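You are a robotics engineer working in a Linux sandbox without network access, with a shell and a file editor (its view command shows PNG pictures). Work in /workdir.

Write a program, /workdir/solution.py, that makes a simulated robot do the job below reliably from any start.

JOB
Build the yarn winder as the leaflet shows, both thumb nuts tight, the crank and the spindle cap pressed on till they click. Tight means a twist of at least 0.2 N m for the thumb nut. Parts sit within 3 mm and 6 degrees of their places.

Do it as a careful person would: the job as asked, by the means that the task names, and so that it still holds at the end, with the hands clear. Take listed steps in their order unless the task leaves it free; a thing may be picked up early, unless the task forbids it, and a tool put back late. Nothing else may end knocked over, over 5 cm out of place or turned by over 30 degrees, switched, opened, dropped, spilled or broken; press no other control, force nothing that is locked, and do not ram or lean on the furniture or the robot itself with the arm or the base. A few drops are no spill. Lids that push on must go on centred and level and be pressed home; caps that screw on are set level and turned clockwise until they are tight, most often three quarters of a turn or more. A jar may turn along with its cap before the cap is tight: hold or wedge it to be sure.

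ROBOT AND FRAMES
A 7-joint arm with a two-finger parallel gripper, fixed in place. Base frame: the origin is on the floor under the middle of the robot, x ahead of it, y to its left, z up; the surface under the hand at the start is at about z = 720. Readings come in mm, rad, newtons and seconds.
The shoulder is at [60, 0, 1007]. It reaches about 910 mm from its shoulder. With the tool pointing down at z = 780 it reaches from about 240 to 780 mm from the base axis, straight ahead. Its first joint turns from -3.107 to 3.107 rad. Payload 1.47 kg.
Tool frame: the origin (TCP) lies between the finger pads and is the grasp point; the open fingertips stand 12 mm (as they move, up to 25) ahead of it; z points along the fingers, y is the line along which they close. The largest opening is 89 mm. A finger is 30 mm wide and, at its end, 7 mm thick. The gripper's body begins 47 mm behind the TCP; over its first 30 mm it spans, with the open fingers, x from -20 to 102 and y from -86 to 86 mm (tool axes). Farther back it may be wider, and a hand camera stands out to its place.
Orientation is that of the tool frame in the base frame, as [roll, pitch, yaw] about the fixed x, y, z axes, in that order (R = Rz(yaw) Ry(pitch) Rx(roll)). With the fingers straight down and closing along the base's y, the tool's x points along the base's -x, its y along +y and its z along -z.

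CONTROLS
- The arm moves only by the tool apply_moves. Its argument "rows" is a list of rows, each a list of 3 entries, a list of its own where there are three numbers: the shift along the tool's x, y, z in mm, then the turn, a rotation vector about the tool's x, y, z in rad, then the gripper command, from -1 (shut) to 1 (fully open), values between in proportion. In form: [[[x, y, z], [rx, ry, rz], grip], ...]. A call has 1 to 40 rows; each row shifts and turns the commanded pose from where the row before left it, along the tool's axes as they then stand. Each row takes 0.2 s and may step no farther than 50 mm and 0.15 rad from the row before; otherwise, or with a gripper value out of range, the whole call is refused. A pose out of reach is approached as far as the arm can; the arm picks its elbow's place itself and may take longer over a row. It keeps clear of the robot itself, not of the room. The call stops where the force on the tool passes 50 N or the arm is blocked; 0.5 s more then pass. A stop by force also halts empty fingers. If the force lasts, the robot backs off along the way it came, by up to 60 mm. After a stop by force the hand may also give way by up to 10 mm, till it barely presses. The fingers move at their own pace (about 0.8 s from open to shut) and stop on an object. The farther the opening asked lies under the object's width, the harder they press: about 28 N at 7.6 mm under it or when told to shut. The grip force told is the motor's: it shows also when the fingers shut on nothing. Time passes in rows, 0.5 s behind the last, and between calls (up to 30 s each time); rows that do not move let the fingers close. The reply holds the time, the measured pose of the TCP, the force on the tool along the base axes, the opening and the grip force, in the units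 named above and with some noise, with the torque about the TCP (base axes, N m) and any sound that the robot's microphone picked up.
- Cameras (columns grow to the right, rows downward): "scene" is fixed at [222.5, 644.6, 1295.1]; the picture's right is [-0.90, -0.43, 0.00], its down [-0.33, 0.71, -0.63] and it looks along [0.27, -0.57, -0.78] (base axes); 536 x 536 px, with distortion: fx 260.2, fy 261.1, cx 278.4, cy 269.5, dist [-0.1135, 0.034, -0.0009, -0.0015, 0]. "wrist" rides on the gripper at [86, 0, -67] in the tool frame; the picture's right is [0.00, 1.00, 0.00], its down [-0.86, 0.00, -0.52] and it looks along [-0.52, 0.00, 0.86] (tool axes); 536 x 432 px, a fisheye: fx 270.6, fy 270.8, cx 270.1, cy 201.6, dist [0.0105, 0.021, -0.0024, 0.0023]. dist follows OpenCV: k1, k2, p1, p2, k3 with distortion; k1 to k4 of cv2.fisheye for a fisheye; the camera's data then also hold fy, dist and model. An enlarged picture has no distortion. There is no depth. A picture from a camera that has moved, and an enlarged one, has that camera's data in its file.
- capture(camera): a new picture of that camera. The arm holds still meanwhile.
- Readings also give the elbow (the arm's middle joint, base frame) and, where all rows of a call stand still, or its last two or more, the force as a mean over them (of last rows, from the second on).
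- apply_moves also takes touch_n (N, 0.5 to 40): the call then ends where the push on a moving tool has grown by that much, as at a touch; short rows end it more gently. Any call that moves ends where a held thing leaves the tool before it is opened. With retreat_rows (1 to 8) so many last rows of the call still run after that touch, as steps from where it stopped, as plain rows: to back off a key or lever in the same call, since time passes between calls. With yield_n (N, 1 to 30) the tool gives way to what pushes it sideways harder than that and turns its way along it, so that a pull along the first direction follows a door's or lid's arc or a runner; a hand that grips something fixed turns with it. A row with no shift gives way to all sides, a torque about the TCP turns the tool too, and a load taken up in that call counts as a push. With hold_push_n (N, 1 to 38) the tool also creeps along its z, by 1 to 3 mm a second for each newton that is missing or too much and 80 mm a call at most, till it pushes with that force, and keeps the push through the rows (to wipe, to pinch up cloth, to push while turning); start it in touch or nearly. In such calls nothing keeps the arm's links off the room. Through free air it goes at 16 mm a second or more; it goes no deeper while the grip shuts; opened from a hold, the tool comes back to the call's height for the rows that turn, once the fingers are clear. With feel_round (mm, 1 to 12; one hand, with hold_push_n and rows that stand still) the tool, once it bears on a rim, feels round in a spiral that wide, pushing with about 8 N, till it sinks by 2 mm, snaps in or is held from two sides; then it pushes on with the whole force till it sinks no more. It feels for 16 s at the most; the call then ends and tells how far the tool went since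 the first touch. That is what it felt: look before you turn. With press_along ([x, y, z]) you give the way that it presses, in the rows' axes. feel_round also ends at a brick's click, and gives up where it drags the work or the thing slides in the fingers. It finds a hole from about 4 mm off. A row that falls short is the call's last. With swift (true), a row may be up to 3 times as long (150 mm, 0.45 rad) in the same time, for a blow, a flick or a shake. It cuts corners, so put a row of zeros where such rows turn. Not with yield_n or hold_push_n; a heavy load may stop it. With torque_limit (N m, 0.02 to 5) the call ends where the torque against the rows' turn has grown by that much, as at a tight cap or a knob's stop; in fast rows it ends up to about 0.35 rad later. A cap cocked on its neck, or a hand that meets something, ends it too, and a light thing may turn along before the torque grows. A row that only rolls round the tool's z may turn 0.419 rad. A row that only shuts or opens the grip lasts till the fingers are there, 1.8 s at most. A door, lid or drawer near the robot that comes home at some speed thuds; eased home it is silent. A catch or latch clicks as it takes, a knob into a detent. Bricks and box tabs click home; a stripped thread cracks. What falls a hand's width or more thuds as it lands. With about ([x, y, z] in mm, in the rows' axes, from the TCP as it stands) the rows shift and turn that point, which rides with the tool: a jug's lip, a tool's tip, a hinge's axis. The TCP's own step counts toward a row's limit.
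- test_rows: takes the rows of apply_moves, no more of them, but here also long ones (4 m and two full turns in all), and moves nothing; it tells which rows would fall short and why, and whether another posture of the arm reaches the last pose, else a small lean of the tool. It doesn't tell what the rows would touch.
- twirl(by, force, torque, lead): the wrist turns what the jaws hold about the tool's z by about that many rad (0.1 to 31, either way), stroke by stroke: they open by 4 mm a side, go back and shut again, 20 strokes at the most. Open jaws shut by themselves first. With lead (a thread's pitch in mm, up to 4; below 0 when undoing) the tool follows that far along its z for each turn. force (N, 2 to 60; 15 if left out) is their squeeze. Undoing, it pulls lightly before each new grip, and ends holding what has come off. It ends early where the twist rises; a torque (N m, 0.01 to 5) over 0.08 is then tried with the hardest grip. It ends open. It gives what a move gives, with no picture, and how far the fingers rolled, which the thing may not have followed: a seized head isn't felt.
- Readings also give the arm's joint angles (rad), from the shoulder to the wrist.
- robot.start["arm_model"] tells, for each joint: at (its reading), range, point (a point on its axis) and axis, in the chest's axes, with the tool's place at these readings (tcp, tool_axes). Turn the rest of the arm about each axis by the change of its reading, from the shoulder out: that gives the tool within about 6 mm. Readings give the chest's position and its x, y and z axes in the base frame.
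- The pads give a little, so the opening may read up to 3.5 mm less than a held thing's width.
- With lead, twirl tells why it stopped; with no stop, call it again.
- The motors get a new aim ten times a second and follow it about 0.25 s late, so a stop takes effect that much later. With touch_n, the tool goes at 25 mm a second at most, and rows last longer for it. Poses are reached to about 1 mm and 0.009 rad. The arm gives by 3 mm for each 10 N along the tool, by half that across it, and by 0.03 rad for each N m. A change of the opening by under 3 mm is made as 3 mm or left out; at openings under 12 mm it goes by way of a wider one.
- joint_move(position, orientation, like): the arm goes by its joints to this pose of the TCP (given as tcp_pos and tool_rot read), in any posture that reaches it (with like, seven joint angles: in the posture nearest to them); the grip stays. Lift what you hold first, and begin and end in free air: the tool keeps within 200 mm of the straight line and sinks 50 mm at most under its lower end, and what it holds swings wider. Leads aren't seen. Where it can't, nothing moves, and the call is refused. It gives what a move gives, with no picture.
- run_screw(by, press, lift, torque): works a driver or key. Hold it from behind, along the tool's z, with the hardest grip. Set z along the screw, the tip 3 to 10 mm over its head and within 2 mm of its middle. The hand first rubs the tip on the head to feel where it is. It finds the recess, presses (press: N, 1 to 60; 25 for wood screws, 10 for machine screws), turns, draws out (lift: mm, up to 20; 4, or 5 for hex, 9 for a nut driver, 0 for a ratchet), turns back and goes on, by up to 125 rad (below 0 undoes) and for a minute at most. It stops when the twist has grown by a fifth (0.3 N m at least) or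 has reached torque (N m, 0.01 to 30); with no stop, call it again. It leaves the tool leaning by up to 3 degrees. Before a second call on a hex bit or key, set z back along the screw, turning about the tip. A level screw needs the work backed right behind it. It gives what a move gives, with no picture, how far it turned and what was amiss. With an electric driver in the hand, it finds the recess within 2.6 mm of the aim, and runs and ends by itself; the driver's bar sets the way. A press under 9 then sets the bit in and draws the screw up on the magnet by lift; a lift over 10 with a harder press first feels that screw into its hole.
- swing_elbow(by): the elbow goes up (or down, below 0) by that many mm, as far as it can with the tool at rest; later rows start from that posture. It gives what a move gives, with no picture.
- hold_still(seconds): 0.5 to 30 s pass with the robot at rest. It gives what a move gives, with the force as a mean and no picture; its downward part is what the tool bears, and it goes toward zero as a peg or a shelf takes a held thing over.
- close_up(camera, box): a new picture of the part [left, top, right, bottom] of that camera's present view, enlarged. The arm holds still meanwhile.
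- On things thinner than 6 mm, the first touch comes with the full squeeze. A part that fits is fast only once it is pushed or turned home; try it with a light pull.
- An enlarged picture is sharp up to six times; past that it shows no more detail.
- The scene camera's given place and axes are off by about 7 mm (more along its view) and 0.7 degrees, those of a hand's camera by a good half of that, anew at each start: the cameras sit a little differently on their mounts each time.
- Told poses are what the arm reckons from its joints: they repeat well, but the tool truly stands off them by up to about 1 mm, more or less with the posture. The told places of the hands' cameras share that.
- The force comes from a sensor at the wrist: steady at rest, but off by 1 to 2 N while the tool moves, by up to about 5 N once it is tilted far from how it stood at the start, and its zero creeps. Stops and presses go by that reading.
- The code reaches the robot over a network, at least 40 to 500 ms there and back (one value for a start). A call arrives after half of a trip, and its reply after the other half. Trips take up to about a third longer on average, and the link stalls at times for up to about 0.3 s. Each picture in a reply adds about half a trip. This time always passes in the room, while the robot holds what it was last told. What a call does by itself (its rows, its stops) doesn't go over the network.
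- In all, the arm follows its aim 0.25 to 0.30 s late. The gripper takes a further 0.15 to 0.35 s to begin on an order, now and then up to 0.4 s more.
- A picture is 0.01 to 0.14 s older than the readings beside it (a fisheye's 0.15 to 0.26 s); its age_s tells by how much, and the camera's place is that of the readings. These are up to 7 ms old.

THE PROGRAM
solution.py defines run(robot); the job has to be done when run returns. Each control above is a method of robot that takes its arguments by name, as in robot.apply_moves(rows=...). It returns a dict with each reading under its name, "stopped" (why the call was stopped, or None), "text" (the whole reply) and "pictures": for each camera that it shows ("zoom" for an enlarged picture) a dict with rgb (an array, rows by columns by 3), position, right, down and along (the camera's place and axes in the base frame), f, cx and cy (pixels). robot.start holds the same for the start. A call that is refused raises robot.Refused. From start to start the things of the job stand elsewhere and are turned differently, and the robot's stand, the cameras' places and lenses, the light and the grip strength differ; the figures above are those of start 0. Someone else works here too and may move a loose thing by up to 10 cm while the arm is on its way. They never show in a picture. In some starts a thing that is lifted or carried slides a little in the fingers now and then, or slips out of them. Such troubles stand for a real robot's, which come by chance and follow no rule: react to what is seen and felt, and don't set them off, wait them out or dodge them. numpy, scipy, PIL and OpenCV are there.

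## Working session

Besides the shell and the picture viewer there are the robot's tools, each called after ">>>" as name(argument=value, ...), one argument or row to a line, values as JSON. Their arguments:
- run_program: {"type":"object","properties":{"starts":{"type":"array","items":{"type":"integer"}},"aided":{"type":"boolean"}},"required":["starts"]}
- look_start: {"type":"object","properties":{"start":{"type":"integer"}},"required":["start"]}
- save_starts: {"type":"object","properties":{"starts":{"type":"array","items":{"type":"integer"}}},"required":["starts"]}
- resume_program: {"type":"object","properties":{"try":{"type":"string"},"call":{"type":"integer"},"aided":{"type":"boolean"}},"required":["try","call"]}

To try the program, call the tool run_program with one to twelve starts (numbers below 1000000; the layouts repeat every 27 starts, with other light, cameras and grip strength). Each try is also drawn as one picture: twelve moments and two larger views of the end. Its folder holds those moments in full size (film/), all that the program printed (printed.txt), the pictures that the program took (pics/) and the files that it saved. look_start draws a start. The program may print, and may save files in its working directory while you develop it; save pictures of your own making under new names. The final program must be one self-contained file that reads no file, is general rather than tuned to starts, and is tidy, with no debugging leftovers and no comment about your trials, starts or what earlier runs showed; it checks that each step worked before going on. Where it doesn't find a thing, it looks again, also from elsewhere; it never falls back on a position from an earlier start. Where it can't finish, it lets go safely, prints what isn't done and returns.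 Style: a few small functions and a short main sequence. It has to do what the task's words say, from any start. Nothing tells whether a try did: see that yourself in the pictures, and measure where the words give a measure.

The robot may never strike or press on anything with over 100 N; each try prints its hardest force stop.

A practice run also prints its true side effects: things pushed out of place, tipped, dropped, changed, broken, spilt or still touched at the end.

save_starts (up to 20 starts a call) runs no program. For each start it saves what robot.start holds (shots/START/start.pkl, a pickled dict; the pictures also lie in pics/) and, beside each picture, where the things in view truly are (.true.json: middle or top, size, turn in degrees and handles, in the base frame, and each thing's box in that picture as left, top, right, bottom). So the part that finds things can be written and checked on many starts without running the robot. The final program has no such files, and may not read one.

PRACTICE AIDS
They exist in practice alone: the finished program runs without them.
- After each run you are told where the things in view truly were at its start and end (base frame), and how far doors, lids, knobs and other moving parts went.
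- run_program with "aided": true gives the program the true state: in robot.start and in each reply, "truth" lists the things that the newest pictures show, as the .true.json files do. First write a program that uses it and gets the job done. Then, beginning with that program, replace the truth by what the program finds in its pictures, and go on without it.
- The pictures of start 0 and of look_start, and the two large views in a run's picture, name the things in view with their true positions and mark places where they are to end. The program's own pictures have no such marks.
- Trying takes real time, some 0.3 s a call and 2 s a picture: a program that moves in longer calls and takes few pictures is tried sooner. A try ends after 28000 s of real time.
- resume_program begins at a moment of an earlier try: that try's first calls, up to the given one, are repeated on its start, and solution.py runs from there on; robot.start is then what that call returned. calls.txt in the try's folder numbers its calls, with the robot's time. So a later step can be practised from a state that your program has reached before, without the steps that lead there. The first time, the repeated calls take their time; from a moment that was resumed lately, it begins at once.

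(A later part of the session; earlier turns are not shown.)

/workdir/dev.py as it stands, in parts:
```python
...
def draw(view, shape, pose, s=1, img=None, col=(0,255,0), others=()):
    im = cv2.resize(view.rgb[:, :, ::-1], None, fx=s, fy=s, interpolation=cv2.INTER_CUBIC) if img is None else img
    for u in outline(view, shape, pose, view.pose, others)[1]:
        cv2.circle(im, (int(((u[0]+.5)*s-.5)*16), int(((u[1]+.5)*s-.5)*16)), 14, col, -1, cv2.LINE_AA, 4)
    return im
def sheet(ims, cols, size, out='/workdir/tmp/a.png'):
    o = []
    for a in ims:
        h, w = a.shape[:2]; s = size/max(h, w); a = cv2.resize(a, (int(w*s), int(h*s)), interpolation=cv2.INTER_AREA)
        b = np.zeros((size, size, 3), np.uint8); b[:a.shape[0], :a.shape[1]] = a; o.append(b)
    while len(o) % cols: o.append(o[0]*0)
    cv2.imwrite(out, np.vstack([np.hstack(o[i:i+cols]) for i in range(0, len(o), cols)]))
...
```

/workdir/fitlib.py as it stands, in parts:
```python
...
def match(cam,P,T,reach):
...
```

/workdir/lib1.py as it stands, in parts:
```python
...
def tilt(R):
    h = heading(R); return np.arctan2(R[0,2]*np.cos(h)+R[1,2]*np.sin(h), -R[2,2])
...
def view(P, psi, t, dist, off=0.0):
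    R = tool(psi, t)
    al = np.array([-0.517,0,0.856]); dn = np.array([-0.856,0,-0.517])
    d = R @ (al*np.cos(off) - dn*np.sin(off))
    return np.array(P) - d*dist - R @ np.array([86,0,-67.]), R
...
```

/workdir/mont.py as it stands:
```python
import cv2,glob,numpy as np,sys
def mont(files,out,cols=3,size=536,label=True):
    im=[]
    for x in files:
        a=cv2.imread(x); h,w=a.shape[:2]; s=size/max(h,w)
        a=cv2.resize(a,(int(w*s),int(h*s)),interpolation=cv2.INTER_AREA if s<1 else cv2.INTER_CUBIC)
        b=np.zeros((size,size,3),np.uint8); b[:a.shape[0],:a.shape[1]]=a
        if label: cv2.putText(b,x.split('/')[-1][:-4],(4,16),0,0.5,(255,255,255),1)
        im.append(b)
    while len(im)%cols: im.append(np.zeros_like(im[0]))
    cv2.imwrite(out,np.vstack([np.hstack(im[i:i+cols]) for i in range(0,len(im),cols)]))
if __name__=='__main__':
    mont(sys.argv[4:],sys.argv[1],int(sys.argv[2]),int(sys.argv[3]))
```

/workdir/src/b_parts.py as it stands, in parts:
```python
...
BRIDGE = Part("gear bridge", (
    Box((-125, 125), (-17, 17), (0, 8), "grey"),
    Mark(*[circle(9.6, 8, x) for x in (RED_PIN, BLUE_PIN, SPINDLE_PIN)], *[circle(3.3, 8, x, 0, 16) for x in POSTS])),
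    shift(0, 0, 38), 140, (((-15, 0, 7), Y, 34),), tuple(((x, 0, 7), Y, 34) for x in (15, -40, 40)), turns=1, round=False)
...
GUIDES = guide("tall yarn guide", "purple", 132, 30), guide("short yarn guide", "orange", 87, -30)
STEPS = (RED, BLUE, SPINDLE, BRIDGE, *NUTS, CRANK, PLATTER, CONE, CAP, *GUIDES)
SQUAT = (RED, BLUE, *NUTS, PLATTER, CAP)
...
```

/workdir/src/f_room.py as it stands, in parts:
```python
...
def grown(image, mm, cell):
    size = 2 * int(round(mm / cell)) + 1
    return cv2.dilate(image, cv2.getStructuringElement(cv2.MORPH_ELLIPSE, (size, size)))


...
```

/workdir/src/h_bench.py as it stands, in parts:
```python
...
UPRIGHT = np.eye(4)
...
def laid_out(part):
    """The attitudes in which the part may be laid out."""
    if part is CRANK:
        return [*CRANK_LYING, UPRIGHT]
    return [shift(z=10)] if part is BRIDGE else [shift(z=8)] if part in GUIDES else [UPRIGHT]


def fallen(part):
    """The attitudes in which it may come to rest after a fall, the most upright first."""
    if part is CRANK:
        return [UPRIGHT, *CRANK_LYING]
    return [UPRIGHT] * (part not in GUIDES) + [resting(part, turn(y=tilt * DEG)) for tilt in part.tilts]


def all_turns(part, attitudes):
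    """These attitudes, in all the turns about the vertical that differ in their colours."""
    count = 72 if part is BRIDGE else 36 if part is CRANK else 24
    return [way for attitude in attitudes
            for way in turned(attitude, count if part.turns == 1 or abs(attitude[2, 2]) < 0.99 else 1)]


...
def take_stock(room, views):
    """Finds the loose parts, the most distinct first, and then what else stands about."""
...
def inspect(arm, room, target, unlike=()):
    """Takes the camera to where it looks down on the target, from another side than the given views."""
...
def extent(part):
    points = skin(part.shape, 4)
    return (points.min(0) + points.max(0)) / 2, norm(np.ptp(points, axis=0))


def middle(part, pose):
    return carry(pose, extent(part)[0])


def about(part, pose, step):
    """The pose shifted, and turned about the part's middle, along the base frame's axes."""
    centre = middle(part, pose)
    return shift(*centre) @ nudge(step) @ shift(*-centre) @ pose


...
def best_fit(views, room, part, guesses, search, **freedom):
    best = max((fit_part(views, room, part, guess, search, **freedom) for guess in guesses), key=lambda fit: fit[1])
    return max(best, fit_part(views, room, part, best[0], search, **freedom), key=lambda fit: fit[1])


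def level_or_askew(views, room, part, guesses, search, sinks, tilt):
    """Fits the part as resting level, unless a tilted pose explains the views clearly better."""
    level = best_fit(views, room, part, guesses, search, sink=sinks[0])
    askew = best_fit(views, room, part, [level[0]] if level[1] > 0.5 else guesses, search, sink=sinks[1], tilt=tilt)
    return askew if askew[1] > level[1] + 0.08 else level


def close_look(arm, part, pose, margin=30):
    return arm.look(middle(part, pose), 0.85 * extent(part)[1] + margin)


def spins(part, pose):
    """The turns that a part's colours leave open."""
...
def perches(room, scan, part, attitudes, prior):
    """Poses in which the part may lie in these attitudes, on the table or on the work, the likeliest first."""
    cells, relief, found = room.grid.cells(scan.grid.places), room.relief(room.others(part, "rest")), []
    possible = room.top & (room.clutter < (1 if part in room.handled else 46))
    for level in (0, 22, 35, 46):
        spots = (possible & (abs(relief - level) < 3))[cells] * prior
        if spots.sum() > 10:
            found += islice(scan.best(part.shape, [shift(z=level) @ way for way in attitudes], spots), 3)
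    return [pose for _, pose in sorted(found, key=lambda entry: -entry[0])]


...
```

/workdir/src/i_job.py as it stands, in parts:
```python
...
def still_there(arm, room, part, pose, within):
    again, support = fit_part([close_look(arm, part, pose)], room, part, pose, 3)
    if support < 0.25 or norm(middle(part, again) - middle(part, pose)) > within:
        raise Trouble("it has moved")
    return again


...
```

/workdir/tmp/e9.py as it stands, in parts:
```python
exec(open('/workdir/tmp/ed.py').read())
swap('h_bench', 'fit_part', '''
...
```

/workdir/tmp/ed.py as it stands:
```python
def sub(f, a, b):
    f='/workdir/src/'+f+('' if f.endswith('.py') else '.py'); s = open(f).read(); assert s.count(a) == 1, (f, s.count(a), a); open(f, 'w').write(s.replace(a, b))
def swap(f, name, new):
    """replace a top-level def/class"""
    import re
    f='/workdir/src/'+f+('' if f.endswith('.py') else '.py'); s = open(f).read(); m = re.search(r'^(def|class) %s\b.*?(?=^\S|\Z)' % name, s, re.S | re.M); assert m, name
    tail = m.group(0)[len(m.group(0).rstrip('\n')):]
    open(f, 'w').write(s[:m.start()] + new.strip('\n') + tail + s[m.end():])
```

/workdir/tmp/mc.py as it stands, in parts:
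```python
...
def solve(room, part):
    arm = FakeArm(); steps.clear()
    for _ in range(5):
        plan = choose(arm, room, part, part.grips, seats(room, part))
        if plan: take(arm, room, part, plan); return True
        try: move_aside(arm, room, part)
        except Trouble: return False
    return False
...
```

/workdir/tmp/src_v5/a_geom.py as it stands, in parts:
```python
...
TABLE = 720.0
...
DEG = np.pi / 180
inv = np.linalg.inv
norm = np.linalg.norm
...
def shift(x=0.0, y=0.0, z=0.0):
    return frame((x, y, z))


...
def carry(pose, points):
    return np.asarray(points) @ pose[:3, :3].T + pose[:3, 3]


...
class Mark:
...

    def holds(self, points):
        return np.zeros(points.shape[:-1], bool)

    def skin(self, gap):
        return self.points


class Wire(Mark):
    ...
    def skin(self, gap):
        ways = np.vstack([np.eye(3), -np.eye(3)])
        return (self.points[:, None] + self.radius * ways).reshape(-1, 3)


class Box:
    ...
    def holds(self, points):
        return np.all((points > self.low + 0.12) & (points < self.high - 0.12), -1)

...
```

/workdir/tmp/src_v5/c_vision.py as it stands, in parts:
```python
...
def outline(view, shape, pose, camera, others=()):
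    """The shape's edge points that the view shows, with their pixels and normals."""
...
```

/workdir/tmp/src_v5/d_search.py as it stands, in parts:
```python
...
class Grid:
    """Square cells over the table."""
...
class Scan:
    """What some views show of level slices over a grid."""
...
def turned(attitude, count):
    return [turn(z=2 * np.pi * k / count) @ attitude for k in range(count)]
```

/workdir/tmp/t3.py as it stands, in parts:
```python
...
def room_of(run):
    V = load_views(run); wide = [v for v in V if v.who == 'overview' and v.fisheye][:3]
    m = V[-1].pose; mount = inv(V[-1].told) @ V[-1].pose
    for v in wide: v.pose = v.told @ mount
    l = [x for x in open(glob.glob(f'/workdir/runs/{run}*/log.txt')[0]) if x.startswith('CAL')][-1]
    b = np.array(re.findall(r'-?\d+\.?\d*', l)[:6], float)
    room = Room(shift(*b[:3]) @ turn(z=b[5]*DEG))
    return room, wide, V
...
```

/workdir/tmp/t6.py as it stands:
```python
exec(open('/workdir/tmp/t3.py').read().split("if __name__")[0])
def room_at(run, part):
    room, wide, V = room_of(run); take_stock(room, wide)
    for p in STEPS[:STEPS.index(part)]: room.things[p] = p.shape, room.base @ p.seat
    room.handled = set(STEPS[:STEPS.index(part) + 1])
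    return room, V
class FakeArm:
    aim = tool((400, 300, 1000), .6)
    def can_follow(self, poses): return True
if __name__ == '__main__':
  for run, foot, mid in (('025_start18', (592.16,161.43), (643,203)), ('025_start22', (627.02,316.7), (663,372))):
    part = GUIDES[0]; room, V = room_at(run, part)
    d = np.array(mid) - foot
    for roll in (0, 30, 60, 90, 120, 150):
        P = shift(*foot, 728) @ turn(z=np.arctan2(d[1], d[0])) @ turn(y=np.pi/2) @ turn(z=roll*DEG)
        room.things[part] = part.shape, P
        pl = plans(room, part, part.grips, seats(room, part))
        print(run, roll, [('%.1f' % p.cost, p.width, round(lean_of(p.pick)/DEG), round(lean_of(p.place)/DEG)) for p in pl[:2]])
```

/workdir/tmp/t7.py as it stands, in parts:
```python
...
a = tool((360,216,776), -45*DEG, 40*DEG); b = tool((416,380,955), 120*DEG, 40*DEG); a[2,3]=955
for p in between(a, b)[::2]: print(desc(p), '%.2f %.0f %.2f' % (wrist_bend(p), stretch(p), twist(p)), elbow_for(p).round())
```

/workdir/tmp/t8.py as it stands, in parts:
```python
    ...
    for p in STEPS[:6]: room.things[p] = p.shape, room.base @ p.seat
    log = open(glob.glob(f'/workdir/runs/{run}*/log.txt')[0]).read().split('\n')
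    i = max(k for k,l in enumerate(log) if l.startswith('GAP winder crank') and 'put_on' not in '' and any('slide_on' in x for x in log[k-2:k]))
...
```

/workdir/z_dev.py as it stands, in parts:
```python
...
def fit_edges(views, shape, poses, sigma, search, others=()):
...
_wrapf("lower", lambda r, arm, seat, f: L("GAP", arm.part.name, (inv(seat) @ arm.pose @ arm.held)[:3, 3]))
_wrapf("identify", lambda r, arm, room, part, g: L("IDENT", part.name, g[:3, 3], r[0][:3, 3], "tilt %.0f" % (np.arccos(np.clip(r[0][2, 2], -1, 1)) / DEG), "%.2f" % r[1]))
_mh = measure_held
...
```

```bash
cd /workdir && python3 mont.py tmp/a.png 3 480 runs/025_start18/fit230.jpg runs/025_start22/fit205.jpg $(ls runs/025_start21/fit*.jpg | tail -12 | head -1); grep -n -E "fit[0-9]+ .*tall" runs/025_start21/log.txt | tail -8 | cut -c1-150; sed -n 1,20p runs/025_start19/printed.txt; ls runs/025_start19/ | head -40
```

```text
1463:  fit194 best_fit tall yarn guide [-0.02  0.    0.   -0.59  2.4  -0.32] sup 0.64 [603.71  75.15 727.79]
1470:  fit195 still_there tall yarn guide [ 0.07 -0.3  -4.77 -0.   -0.   -0.71] sup 0.49 [603.89  74.88 728.54]
1474:  fit196 still_there tall yarn guide [  0.49   0.29   0.16  -0.    -0.   -11.54] sup 0.43 [604.14  74.45 728.54]
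1478:  fit197 measure_held tall yarn guide [ 0.39  0.28 -0.24 -0.23 -1.08  3.17  1.77] sup 0.52 [524.62 197.37 746.71]
1488:  fit198 best_fit tall yarn guide [-0. -0. -0. -0.  0.  0.] sup 0.58 [524.58 197.89 727.95]
1489:  fit199 best_fit tall yarn guide [-0.01  0.   -0.   -1.34  6.63 -0.25] sup 0.68 [524.71 197.97 728.17]
1496:  fit200 best_fit tall yarn guide [ 0.    0.    0.   -0.   -0.   -0.02] sup 0.68 [525.02 198.38 728.17]
1497:  fit201 best_fit tall yarn guide [ 0.   -0.    0.   -0.41 -0.57  0.08] sup 0.69 [525.   198.36 727.95]
red gear: it slipped from the fingers
red gear: it is nowhere to be seen
red gear: it is nowhere to be seen
red gear: it is nowhere to be seen
red gear: it is nowhere to be seen
Stopped: the red gear could not be fitted. Not done: red gear, blue gear, spindle gear, gear bridge, left thumb nut, right thumb nut, winder crank, cone platter, winding cone, spindle cap, tall yarn guide, short yarn guide.
calls.txt
film
film.png
fit001.jpg
fit002.jpg
fit003.jpg
fit004.jpg
fit005.jpg
fit006.jpg
fit007.jpg
fit008.jpg
fit009.jpg
fit010.jpg
fit011.jpg
fit012.jpg
fit013.jpg
fit014.jpg
fit015.jpg
fit016.jpg
fit017.jpg
fit018.jpg
fit019.jpg
fit020.jpg
fit021.jpg
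fit022.jpg
fit023.jpg
fit024.jpg
fit025.jpg
fit026.jpg
fit027.jpg
fit028.jpg
fit029.jpg
fit030.jpg
fit031.jpg
fit032.jpg
fit033.jpg
fit034.jpg
fit035.jpg
log.txt
pics
```

View /workdir/tmp/a.png

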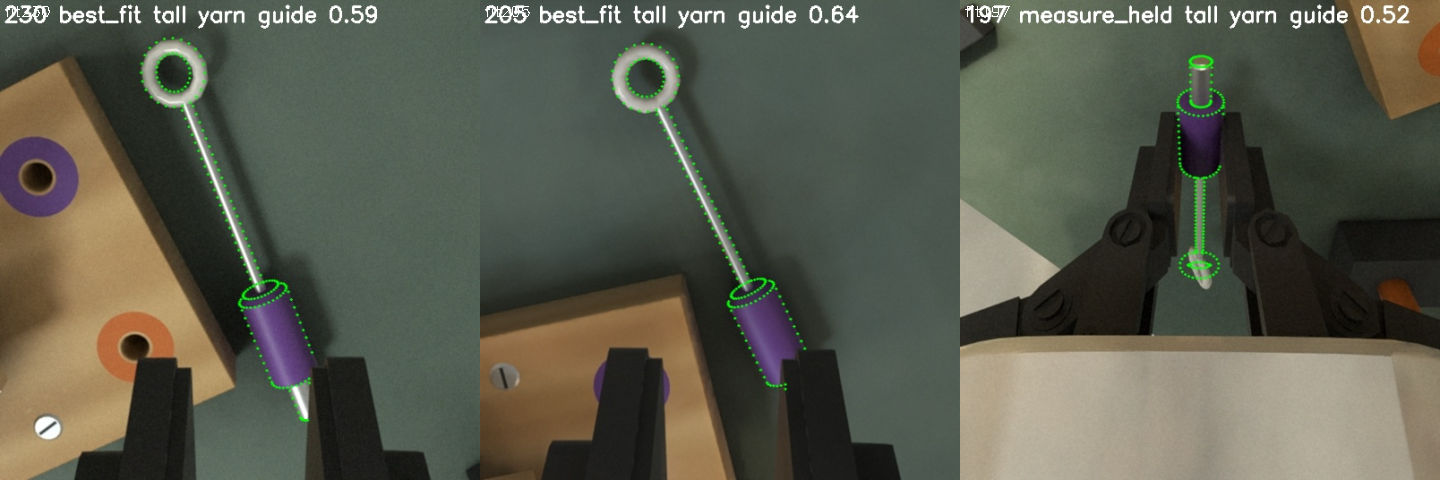

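```bash
cd /workdir && grep -E "IDENT|fit[0-9]+ " runs/025_start19/log.txt | sed -n 6,24p | cut -c1-160; python3 mont.py tmp/a.png 3 480 runs/025_start19/fit010.jpg runs/025_start19/fit012.jpg runs/025_start19/fit017.jpg runs/025_start19/fit022.jpg runs/025_start19/fit026.jpg runs/025_start19/fit033.jpg
```

```text
  fit6 w base [  0.94  -0.2   -1.58  -0.     0.   -12.03   2.81   0.91   0.79   1.73  -5.42   9.79] sup 0.56 [513.09 428.81 718.42]
  fit7 w base [ 0.35  0.23 -0.77  0.    0.   -0.3  -0.5   2.04  0.09  6.12  1.96  0.97] sup 0.57 [513.5  428.72 719.23]
  fit8 best_fit red gear [-0.    0.    9.22  0.    0.    0.02] sup 0.74 [206.4  524.82 720.02]
  fit9 still_there red gear [ 0.86 -0.92  2.98  0.    0.    1.05] sup 0.72 [207.26 523.9  720.02]
  fit10 still_there red gear [  0.66  -0.4  -18.27   0.     0.     1.59] sup 0.71 [207.92 523.5  720.  ]
  fit11 best_fit red gear [  0.83  -1.37  -0.83  -0.    -0.   -31.66] sup 0.16 [316.02 489.26 720.  ]
  fit12 best_fit red gear [ -0.27  -0.23   1.91  -0.01  -0.02 -12.03] sup 0.30 [319.48 492.5  734.35]
  fit13 best_fit red gear [ 1.61 -0.67  3.15 -0.01 -0.02 11.42] sup 0.12 [313.93 502.71 739.14]
IDENT red gear [321.5  497.72 759.65] [319.48 492.5  734.35] tilt 4 0.30
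  fit14 best_fit red gear [ -8.07   7.64  -0.42   0.    -0.   -41.53] sup 0.10 [309.22 504.48 759.65]
  fit15 best_fit red gear [-5.63 -0.43 -8.26 -0.06  0.02 69.6 ] sup 0.16 [313.67 492.8  737.38]
IDENT red gear [330.5  473.72 759.65] [316.55 496.4  759.65] tilt 131 0.13
  fit16 best_fit red gear [ 0.   -0.03 -0.36  0.    0.    0.  ] sup 0.04 [516.05 426.77 719.23]
  fit17 best_fit red gear [-0.09 -5.92 -8.6   0.07 -0.11  3.22] sup 0.04 [528.4  417.3  723.88]
IDENT red gear [513.5  428.72 719.23] [516.05 426.77 719.23] tilt 0 0.03
  fit18 best_fit red gear [-1.85  0.11  2.01 -0.   -0.   35.08] sup 0.10 [319.6  490.95 759.65]
  fit19 best_fit red gear [ -0.73  -0.09  -1.92   0.01   0.02 -15.52] sup 0.18 [317.91 495.27 756.16]
IDENT red gear [324.5  494.72 759.65] [322.16 490.7  759.65] tilt 131 0.18
  fit20 best_fit red gear [  2.14   5.35  -0.75  -0.     0.   -18.44] sup 0.14 [320.3  498.17 759.65]
```

View /workdir/tmp/a.png

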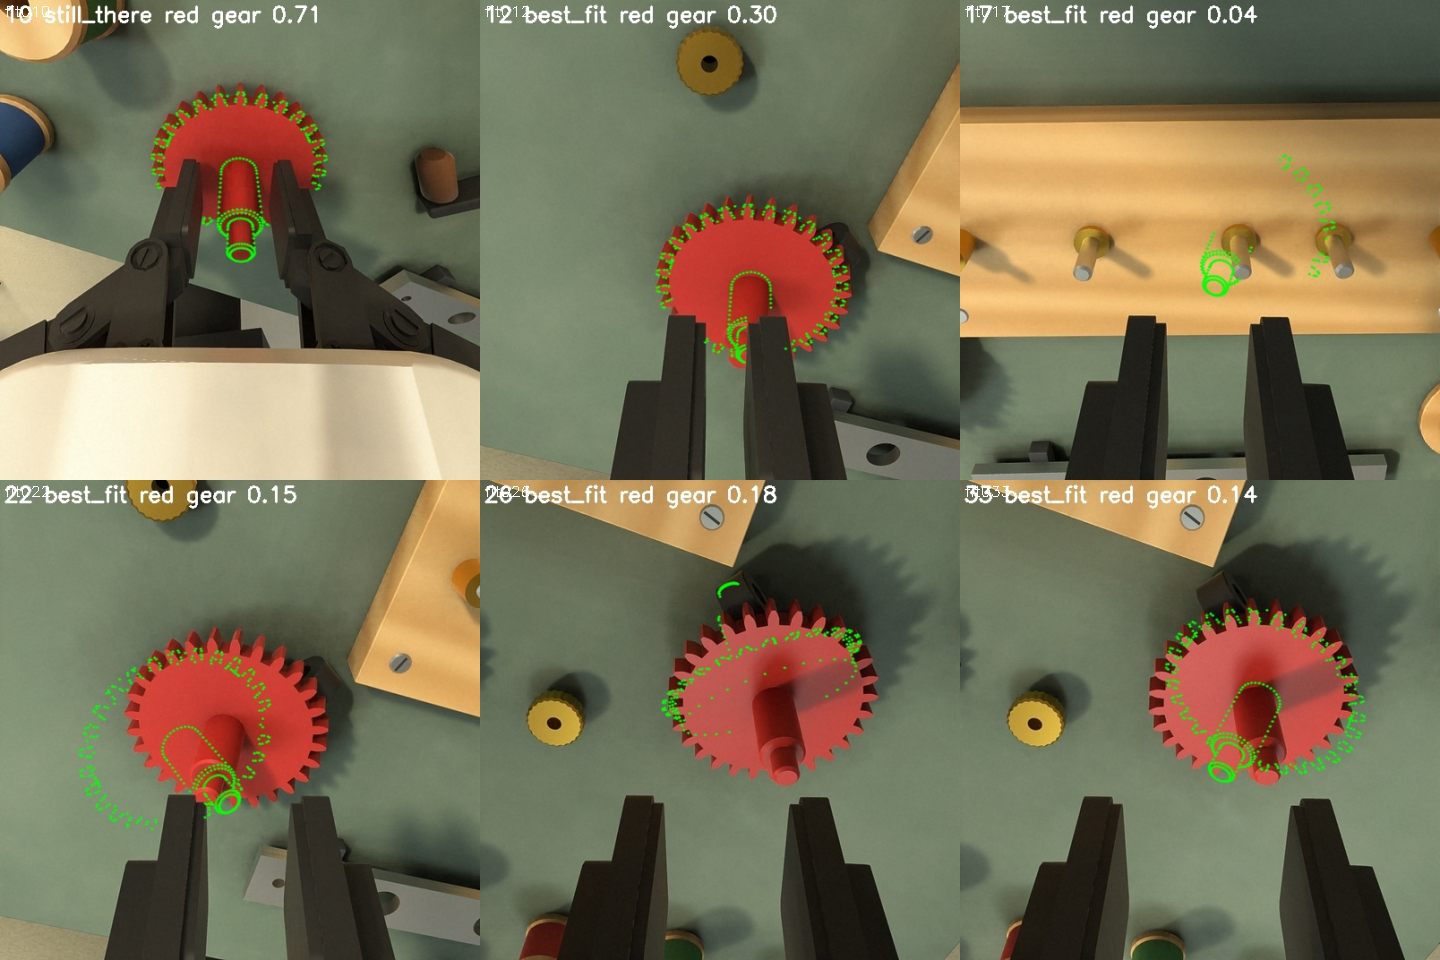

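```bash
cd /workdir && grep -n "force on the tool passed\|passed 50\|blocked" runs/025_start18/log.txt | cut -c1-260 | head; grep -n "stops so far" runs/025_start18/log.txt | awk -F"stops so far" '{k=substr($2,1,8); if(k!=p){print substr($1,1,200); p=k}}'; grep -n -E "^(AT|PLAN|IDENT|GAP|HELD|DROP).*(cap|crank)" runs/025_start18/log.txt | cut -c1-170 | grep -v None
```

```text
1551:  #1577 _follow2<approach apply 29  t3416 (318.0 430.1 789.6 h129.5 l29.5) F [1.4, 0.0, 2.7] T [-0.09, 0.04, 0.06] w 22.0 stopped in row 29: the force on the tool passed its limit at 50 N (the readings are from after the stop); the commanded pose is now t
1555:  #1581 _follow2<hover apply 1  t3421 (315.5 434.2 789.5 h132.4 l31.2) F [1.9, 0.3, 2.6] T [-0.16, 0.02, 0.1] w 22.0 stopped in row 1: the force on the tool passed its limit at 50 N (the readings are from after the stop); the commanded pose is now the mea
1551:  #1577 _follow2<approach apply 29  t3416 (318.0 430.1 789.6 h129.5 l29.5) F [1.4, 0.0, 2.7] T [-0.09, 0.04, 0.06] w 22.0 stopped in row 29: the force on the tool passed its limit at 50 N (the re
1555:  #1581 _follow2<hover apply 1  t3421 (315.5 434.2 789.5 h132.4 l31.2) F [1.9, 0.3, 2.6] T [-0.16, 0.02, 0.1] w 22.0 stopped in row 1: the force on the tool passed its limit at 50 N (the readings
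903:AT winder crank inf [360.81 -64.85  11.21] tilt 92
907:PLAN winder crank ('23.3', 14, '(715.6 61.0 748.2 h49.7 l4.2)', '(317.9 454.6 748.2 h74.9 l4.2)')
918:DROP winder crank
934:IDENT winder crank [554.11 129.44 732.  ] [551.67 129.9  732.91] tilt 91 0.56
935:AT winder crank inf [ 188.52 -133.42   12.11] tilt 91
939:PLAN winder crank ('23.3', 14, '(554.7 136.6 749.2 h-33.9 l4.3)', '(317.9 454.6 748.2 h74.9 l4.2)')
951:HELD winder crank [ -0.6    0.04  -0.08   0.83 -12.63   6.31]
955:GAP winder crank [ 1.32  0.55 -0.54]
962:AT winder crank inf [-199.35  -64.13   11.2 ] tilt 92
965:PLAN winder crank ('26.2', 16, '(274.6 415.8 747.2 h-15.3 l62.0)', '(330.3 425.6 758.9 h34.0 l-30.0)')
977:HELD winder crank [-0.1   0.36  0.56 -2.84  5.92 -1.64]
981:GAP winder crank [-0.29  1.    0.45]
988:AT winder crank inf [-229.05  -86.56   -0.8 ] tilt 0
990:PLAN winder crank ('3.7', 24, '(288.7 457.6 746.4 h120.5 l0.0)', '(476.7 392.7 815.2 h45.2 l0.0)')
1002:HELD winder crank [-0.02  0.31 -0.56 -0.13 -0.96  2.51]
1009:GAP winder crank [-0.06  0.19 10.5 ]
1012:GAP winder crank [-0.3   0.28 10.3 ]
1014:HELD winder crank [-0.05 -0.49  0.27  0.05 -2.13  2.25]
1017:GAP winder crank [ 0.7   0.69 11.23]
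1028:AT winder crank 1.9 [-50.38   0.56  69.86] tilt 6
1040:AT winder crank 0.2 [-50.16   0.25  68.2 ] tilt 0
1295:AT spindle cap inf [ -87.72 -105.5    -0.8 ] tilt 0
1297:PLAN spindle cap ('4.4', 22, '(370.6 339.6 746.5 h45.0 l0.0)', '(548.0 312.2 915.8 h30.2 l0.0)')
1308:DROP spindle cap
1324:IDENT spindle cap [503.27 323.93 720.  ] [472.68 355.27 757.51] tilt 9 0.36
1330:IDENT spindle cap [449.11 375.44 765.96] [462.38 383.13 773.92] tilt 76 0.52
1331:AT spindle cap inf [-53.37 -16.85  53.12] tilt 76
1357:IDENT spindle cap [462.38 383.13 773.92] [459.33 388.49 790.96] tilt 111 0.66
1358:AT spindle cap inf [-59.32 -15.21  70.16] tilt 111
1387:IDENT spindle cap [459.33 388.49 790.96] [458.4  386.32 792.41] tilt 109 0.70
1388:AT spindle cap inf [-58.44 -17.4   71.61] tilt 109
1396:PLAN spindle cap ('30.0', 18, '(464.9 371.8 807.0 h47.7 l-17.8)', '(306.4 426.9 746.5 h120.0 l0.0)')
1408:HELD spindle cap [-0.  0. -0.  0.  0. -0.]
1412:GAP spindle cap [-5.48  1.7   0.68]
1428:IDENT spindle cap [299.11 453.44 730.96] [311.81 436.17 720.69] tilt 84 0.41
1434:IDENT spindle cap [398.11 255.44 720.  ] [397.09 254.18 725.36] tilt 38 0.64
1435:AT spindle cap inf [  -8.72 -154.33    4.56] tilt 38
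1437:PLAN spindle cap ('23.0', 22, '(405.8 270.6 754.7 h110.2 l1.0)', '(549.3 315.7 923.6 h0.2 l30.0)')
1449:HELD spindle cap [ 0.6   0.58 -0.67 -0.56  9.95 -0.43]
1456:GAP spindle cap [-0.8   0.36 11.22]
1460:GAP spindle cap [-0.47  0.08 11.22]
1462:HELD spindle cap [ 0.32  0.32 -0.36 -0.   -9.56 -0.13]
1466:GAP spindle cap [-1.33  1.49 11.79]
1472:GAP spindle cap [-0.27 -1.13 11.68]
1477:GAP spindle cap [-2.28  0.29 11.57]
1482:GAP spindle cap [ 0.89  0.21 11.79]
1486:GAP spindle cap [-0.99  0.54 11.78]
1489:GAP spindle cap [ 0.28  0.94 11.65]
1494:GAP spindle cap [-1.24  2.15 11.57]
1496:HELD spindle cap [-0.61 -0.16  0.3   0.43 -8.35  0.22]
1499:GAP spindle cap [ 0.15 -1.55 11.07]
1505:GAP spindle cap [-0.04  2.61 11.19]
1510:GAP spindle cap [-2.4  -0.57 11.17]
1514:GAP spindle cap [-0.47  0.11 10.99]
1518:GAP spindle cap [-1.69  1.6  11.05]
1523:GAP spindle cap [ 0.59 -1.89 11.15]
1528:GAP spindle cap [-1.1   1.41 11.18]
1530:HELD spindle cap [ 0.51  0.28 -0.33 -0.09  1.67 -0.16]
1535:GAP spindle cap [-1.55 -1.5  11.9 ]
1541:GAP spindle cap [ 0.34  0.75 11.61]
1545:GAP spindle cap [-2.08 -0.22 11.68]
1549:GAP spindle cap [-0.26 -0.25 11.61]
1553:HELD spindle cap [ 0. -0.  0. -0.  0.  0.]
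1557:GAP spindle cap [12.26 -2.43 36.58]
1574:IDENT spindle cap [356.11 441.44 730.96] [355.59 436.54 720.73] tilt 1 0.72
1575:AT spindle cap inf [-166.75  -54.3    -0.07] tilt 1
1577:PLAN spindle cap ('4.3', 22, '(355.5 436.7 747.2 h135.0 l-0.5)', '(554.1 315.7 915.8 h30.2 l0.0)')
1589:HELD spindle cap [-0.34  0.14 -0.21 -0.21  6.81  0.  ]
1596:GAP spindle cap [-0.93 -0.13  2.14]
1605:AT spindle cap 0.4 [ 59.11  -0.48 168.94] tilt 0
```

```bash
cd /workdir && sed -n '1309,1332p;1389,1437p' runs/025_start18/log.txt | grep -E "fit|IDENT|AT|PLAN" | cut -c1-150; sed -n 1549,1560p runs/025_start18/log.txt | cut -c1-150
```

```text
  fit179 best_fit spindle cap [ 1.26  6.57 -1.46  0.    0.    0.  ] sup 0.28 [469.93 363.52 742.  ]
  fit180 best_fit spindle cap [ 4.03 -1.71  3.08 -0.08 -0.2  -1.17] sup 0.29 [478.47 352.83 761.11]
  fit181 best_fit spindle cap [-0.15 -0.85 -1.47 -0.01 -0.02 -2.22] sup 0.25 [473.28 359.67 762.03]
IDENT spindle cap [503.27 323.93 720.  ] [472.68 355.27 757.51] tilt 9 0.36
  fit182 best_fit spindle cap [ 4.55  4.99 -1.17  0.    0.    0.  ] sup 0.17 [460.54 364.82 742.  ]
  fit183 best_fit spindle cap [   5.19    5.84   -1.81    0.15   -0.23 -196.84] sup 0.52 [462.38 383.13 773.92]
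  fit184 best_fit spindle cap [-0.53 -0.64 -0.15 -0.01  0.   13.07] sup 0.37 [458.31 378.67 779.88]
IDENT spindle cap [449.11 375.44 765.96] [462.38 383.13 773.92] tilt 76 0.52
AT spindle cap inf [-53.37 -16.85  53.12] tilt 76
PLAN spindle cap None
PLAN spindle cap None
PLAN spindle cap None
PLAN spindle cap None
PLAN spindle cap None
PLAN spindle cap None
PLAN spindle cap None
PLAN spindle cap ('30.0', 18, '(464.9 371.8 807.0 h47.7 l-17.8)', '(306.4 426.9 746.5 h120.0 l0.0)')
  fit194 still_there spindle cap [-0.59 -0.75  0.02 -0.   -0.    9.25] sup 0.73 [457.76 385.51 792.41]
  fit195 still_there spindle cap [ 0.04 -1.55  1.44 -0.   -0.   -5.58] sup 0.56 [457.83 384.   792.41]
  fit196 measure_held spindle cap [-1.78  0.03 -0.1   0.07  4.41  0.03 -0.09] sup 0.18 [292.26 433.7  752.31]
  fit197 best_fit spindle cap [ 0.02 -0.09 -0.27 -0.    0.   -8.17] sup 0.26 [312.25 437.31 730.96]
  fit198 best_fit spindle cap [ 0.04 -0.31 -1.49 -0.   -0.   -2.21] sup 0.41 [311.86 435.85 719.21]
  fit199 best_fit spindle cap [  0.7   -1.43  -4.57  -0.03   0.03 -18.98] sup 0.41 [311.75 436.06 719.53]
IDENT spindle cap [299.11 453.44 730.96] [311.81 436.17 720.69] tilt 84 0.41
  fit200 best_fit spindle cap [-0.84  4.64 -0.11 -0.   -0.   21.52] sup 0.28 [396.23 269.23 730.97]
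  fit201 best_fit spindle cap [ 0.6   0.88  4.64  0.03  0.06 -2.38] sup 0.39 [395.09 258.42 719.07]
  fit202 best_fit spindle cap [0.   0.   0.   0.   0.   0.34] sup 0.64 [397.09 254.18 725.36]
IDENT spindle cap [398.11 255.44 720.  ] [397.09 254.18 725.36] tilt 38 0.64
AT spindle cap inf [  -8.72 -154.33    4.56] tilt 38
PLAN spindle cap ('23.0', 22, '(405.8 270.6 754.7 h110.2 l1.0)', '(549.3 315.7 923.6 h0.2 l30.0)')
GAP spindle cap [-0.26 -0.25 11.61]
  #1576 _follow2<approach apply 1  t3409 (548.8 315.7 951.3 h-1.8 l31.3) F [0.4, -0.5, 0.7] T [0.08, 0.06, 0.01] w 22.0   ('q', [0.6, 0.1, -0.0, 2.1, 
  #1577 _follow2<approach apply 29  t3416 (318.0 430.1 789.6 h129.5 l29.5) F [1.4, 0.0, 2.7] T [-0.09, 0.04, 0.06] w 22.0 stopped in row 29: the force
  fit210 measure_held spindle cap [ 0.15 -0.08 -0.04  0.09  0.66  0.06  0.15] sup 0.22 [316.93 432.89 756.2 ]
HELD spindle cap [ 0. -0.  0. -0.  0.  0.]
  #1580 _follow2<approach apply 2  t3420 (317.2 434.2 789.2 h132.3 l30.9) F [9.1, -7.5, 33.6] T [-0.62, 0.13, 0.14] w 22.0  {'stops so far': '1, the h
  #1581 _follow2<hover apply 1  t3421 (315.5 434.2 789.5 h132.4 l31.2) F [1.9, 0.3, 2.6] T [-0.16, 0.02, 0.1] w 22.0 stopped in row 1: the force on th
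  #1582 _follow2<lower apply 21 {'touch_n': 4} t3422 (315.4 434.5 789.5 h132.4 l31.2) F [1.5, -0.1, 2.8] T [-0.12, -0.01, 0.08] w 22.0 stopped in row 
GAP spindle cap [12.26 -2.43 36.58]
  #1583 _follow2<let_go apply 1  t3424 (315.3 434.6 789.5 h132.4 l31.2) F [1.5, 0.3, 2.1] T [-0.11, -0.02, 0.07] w 37.2  {'stops so far': '2, the hard
  #1584 _follow2<approach apply 1  t3425 (315.2 434.3 824.4 h132.3 l31.1) F [1.5, -0.2, 2.1] T [-0.05, -0.01, 0.05] w 37.2  {'stops so far': '2, the h
  #1585 _follow2<approach apply 2  t3426 (314.9 435.5 824.1 h132.9 l31.2) F [1.5, 0.3, 1.9] T [-0.1, 0.0, 0.06] w 37.2  {'stops so far': '2, the harde
```

```bash
cd /workdir && python3 mont.py tmp/a.png 4 380 $(for n in 183 190 194 196 198 202 205 210; do echo runs/025_start18/fit$n.jpg; done); python3 mont.py tmp/b.png 1 1000 runs/025_start18/film.png
```

```text
(no output)
```

View /workdir/tmp/a.png

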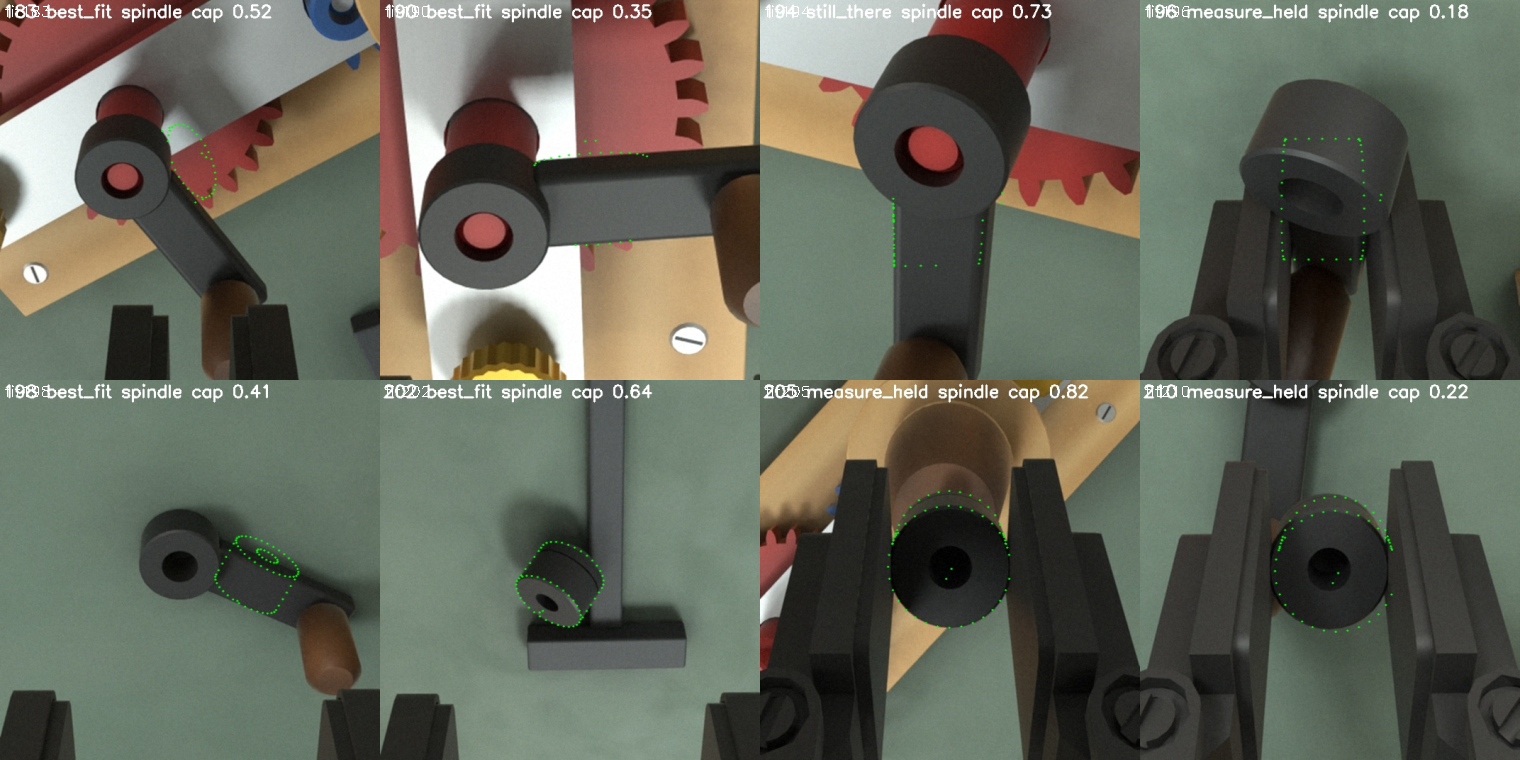

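```bash
cd /workdir && cat tmp/ed.py; cp -r src tmp/src_v6; ls runs | grep -E "^02[2-5]" | tr '\n' ' '; for r in runs/02[2-5]*_start*; do n=$(grep -c ^IDENT $r/log.txt); [ $n -gt 0 ] && echo -n "$r:$n "; done
```

```text
def sub(f, a, b):
    f='/workdir/src/'+f+('' if f.endswith('.py') else '.py'); s = open(f).read(); assert s.count(a) == 1, (f, s.count(a), a); open(f, 'w').write(s.replace(a, b))
def swap(f, name, new):
    """replace a top-level def/class"""
    import re
    f='/workdir/src/'+f+('' if f.endswith('.py') else '.py'); s = open(f).read(); m = re.search(r'^(def|class) %s\b.*?(?=^\S|\Z)' % name, s, re.S | re.M); assert m, name
    tail = m.group(0)[len(m.group(0).rstrip('\n')):]
    open(f, 'w').write(s[:m.start()] + new.strip('\n') + tail + s[m.end():])
022_start1 022_start2 023_start4 023_start5 023_start6 023_start7 023_start8 023_start9 024_start10 024_start11 024_start12 024_start13 024_start14 024_start15 024_start16 024_start17 025_start18 025_start19 025_start21 025_start22 runs/023_start4:19 runs/023_start5:2 runs/023_start7:5 runs/023_start9:1 runs/024_start10:1 runs/024_start11:1 runs/024_start14:3 runs/025_start18:32 runs/025_start19:11 runs/025_start21:23 runs/025_start22:27 
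```

```bash
cd /workdir && cat > tmp/e1.py <<'E'
exec(open('/workdir/tmp/ed.py').read())
# holds with a margin
sub('a_geom', '''    def holds(self, points):
        return np.zeros(points.shape[:-1], bool)''', '''    def holds(self, points, depth=0.12):
        return np.zeros(points.shape[:-1], bool)''')
sub('a_geom', '''    def holds(self, points):
        return np.all((points > self.low + 0.12) & (points < self.high - 0.12), -1)''', '''    def holds(self, points, depth=0.12):
        return np.all((points > self.low + depth) & (points < self.high - depth), -1)''')
sub('a_geom', '''    def holds(self, points):
        radius = np.interp(points[..., 2], *self.profile.T, left=0, right=0)
        within = (points[..., 2] > self.profile[0, 0] + 0.12) & (points[..., 2] < self.profile[-1, 0] - 0.12)
        return within & (np.hypot(points[..., 0] - self.x, points[..., 1] - self.y) < radius - 0.12)''', '''    def holds(self, points, depth=0.12):
        radius = np.interp(points[..., 2], *self.profile.T, left=0, right=0)
        level = (points[..., 2] > self.profile[0, 0] + depth) & (points[..., 2] < self.profile[-1, 0] - depth)
        return level & (np.hypot(points[..., 0] - self.x, points[..., 1] - self.y) < radius - depth)''')
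swap('h_bench', 'fit_part', '''
def overlap(part, pose, things):
    """The share of the part's surface, away from its bore, that would lie deep within the things."""
    points = skin(part.shape, 3)
    points = carry(pose, points[np.hypot(points[:, 0], points[:, 1]) > 5.5])
    return np.any([piece.holds(carry(inv(place), points), 1.5) for shape, place in things for piece in shape], 0).mean()


def fit_part(views, room, part, guess, search, sink=0.1, tilt=0.0):
    """Fits a resting part, which may lie higher or lower by about sink and lean by about tilt.

    A pose gets less support if most of the part would be hidden, or if a small part would be within another.
    """
    spin, others = 0 if part.round and abs(guess[2, 2]) > 0.99 else 0.1, room.others(part)
    x, support = fit_edges(views, part.shape, lambda x, view: (about(part, guess, x), view.pose),
                           [5, 5, sink, tilt, tilt, spin], search, others)
    pose = about(part, guess, x)
    seen, whole = (sum(len(outline(view, part.shape, pose, view.pose, things)[0]) for view in views)
                   for things in (others, ()))
    sunk = overlap(part, pose, others) if part in SQUAT else 0
    return pose, support * min(1, seen / (0.45 * whole + 1)) * np.clip(1.2 - 15 * sunk, 0.2, 1)
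''')
swap('h_bench', 'identify', '''
def explain(views, room, part, guess):
    """Tries all the ways in which the part may lie near the guess; gives the best pose and its support."""
    centre, guesses = middle(part, guess), [guess]
    scan = Scan(views, Grid(centre, 200))
    prior = norm(scan.grid.places - centre[:2], axis=2) < 30 + extent(part)[1] / 2
    for attitude in fallen(part) + laid_out(part)[:part is BRIDGE or part in GUIDES]:
        ways = all_turns(part, [attitude])
        for sector in np.array_split(ways, min(4, len(ways))):
            guesses += perches(room, scan, part, list(sector), prior)[:1]
    best = level_or_askew(views, room, part, [spun for way in guesses for spun in spins(part, way)], 10, (0.1, 8), 0.25)
    for _ in range(3):
        again = best_fit(views, room, part, variants(part, best[0], 0.15 < best[1] < 0.62), 6, sink=8, tilt=0.25)
        if again[1] < best[1] + 0.03:
            break
        best = again
    return best


def identify(arm, room, part, guess):
    """Looks at a place from two sides to tell whether, and how, the part lies there."""
    views = []
    for _ in range(2):
        inspect(arm, room, middle(part, guess), views)
        views.append(close_look(arm, part, guess, 80))
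    return explain(views, room, part, guess)
''')
sub('h_bench', '''def explain(''', '''def variants(part, pose, unsure):
    """Poses that a fit may have missed: end over end and, if it is unsure, turned or leaning otherwise."""
    poses = [about(part, pose, (0, 0, 0, *np.pi * pose[:3, 0]))]
    if unsure:
        poses += spins(part, pose)
        poses += [about(part, pose, (0, 0, 3, *angle * way[:3, 0])) for angle in (0.2, 0.5) for way in turned(UPRIGHT, 6)]
    return poses


def explain(''')
sub('h_bench', '''    for level in (0, 22, 35, 46):
        spots = (possible & (abs(relief - level) < 3))[cells] * prior''', '''    nearby = grown(relief, 12, room.grid.cell)
    for level in (0, 12, 22, 35, 46):
        spots = (possible & (relief < level + 3) & (nearby > level - 3))[cells] * prior''')
E
python3 tmp/e1.py
cat > tmp/ids.py <<'E'
"""ids.py run... : re-run the identify cases of runs offline"""
exec(open('/workdir/tmp/t6.py').read().split("if __name__")[0])
BY = {p.name: p for p in STEPS}
def cases(run):
    lines = open(glob.glob(f'/workdir/runs/{run}*/log.txt')[0]).read().split('\n'); call = 0; k = 0
    room0, wide, V = room_of(run); take_stock(room0, wide); stock = dict(room0.things); clutter = room0.clutter.copy()
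    for l in lines:
        m = re.match(r'  #(\d+)', l)
        if m: call = int(m.group(1))
        if l.startswith('IDENT'):
            part = BY[l[6:l.index('[')].strip()]; num = [float(x) for x in re.findall(r'-?\d+\.?\d*', l)]
            vs = [v for v in V if v.who == 'close_look' and v.call <= call + 2][-2:]
            room0.things = dict(stock); room0.clutter = clutter.copy()
            for p in STEPS[:STEPS.index(part)]: room0.things[p] = p.shape, room0.base @ p.seat
            room0.handled = set(STEPS[:STEPS.index(part) + 1])
            k += 1
            yield k, room0, part, vs, num
def show(vs, room, part, pose, text):
    ims = [draw(v, part.shape, pose, others=room.others(part)) for v in vs]
    cv2.putText(ims[0], text, (4, 30), 0, 1, (255, 255, 255), 2); return ims
if __name__ == '__main__':
    ims = []
    for arg in sys.argv[1:]:
        run, _, sel = arg.partition(':'); sel = [int(x) for x in sel.split(',')] if sel else None
        for k, room, part, vs, num in cases(run):
            if sel and k not in sel: continue
            t = time.time()
            # the guess: where both views look
            A = [np.eye(3) - np.outer(v.pose[:3, 2], v.pose[:3, 2]) for v in vs]
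            c = np.linalg.solve(sum(A), sum(a @ v.pose[:3, 3] for a, v in zip(A, vs)))
            guess = shift(*num[:3]) if part in SQUAT else shift(*c[:2] - middle(part, fallen(part)[0])[:2], TABLE) @ fallen(part)[0]
            pose, sup = explain(vs, room, part, guess); tilt = np.arccos(np.clip(pose[2, 2], -1, 1)) / DEG
            flag = '' if norm(pose[:3, 3] - num[3:6]) < 2 else '  <<<<'
            print(run, k, part.name, 'old', num[3:], 'new', pose[:3, 3].round(1), '%.0f %.2f' % (tilt, sup), '%.0fs' % (time.time() - t), flag, flush=True)
            if sel: ims += show(vs, room, part, pose, '%s %d %.2f' % (run[-2:], k, sup))
    if ims: sheet(ims, 6, 280)
E
(python3 tmp/ids.py 025_start18 025_start19 > tmp/o1.txt 2>&1 &) ; timeout 560 python3 tmp/ids.py 025_start21 025_start22 > tmp/o2.txt 2>&1; cat tmp/o1.txt tmp/o2.txt | cut -c5-150
```

```text
eback (most recent call last):
le "/workdir/tmp/ids.py", line 2, in <module>
exec(open('/workdir/tmp/t6.py').read().split("if __name__")[0])
~~~~^^^^^^^^^^^^^^^^^^^^^^^^^^^^^^^^^^^^^^^^^^^^^^^^^^^^^^^^^^^
le "<string>", line 1
exec(open('/workdir/tmp/t3.py').read().split("
                                             ^
axError: unterminated string literal (detected at line 1)
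eback (most recent call last):
le "/workdir/tmp/ids.py", line 2, in <module>
exec(open('/workdir/tmp/t6.py').read().split("if __name__")[0])
~~~~^^^^^^^^^^^^^^^^^^^^^^^^^^^^^^^^^^^^^^^^^^^^^^^^^^^^^^^^^^^
le "<string>", line 1
exec(open('/workdir/tmp/t3.py').read().split("
                                             ^
axError: unterminated string literal (detected at line 1)
```

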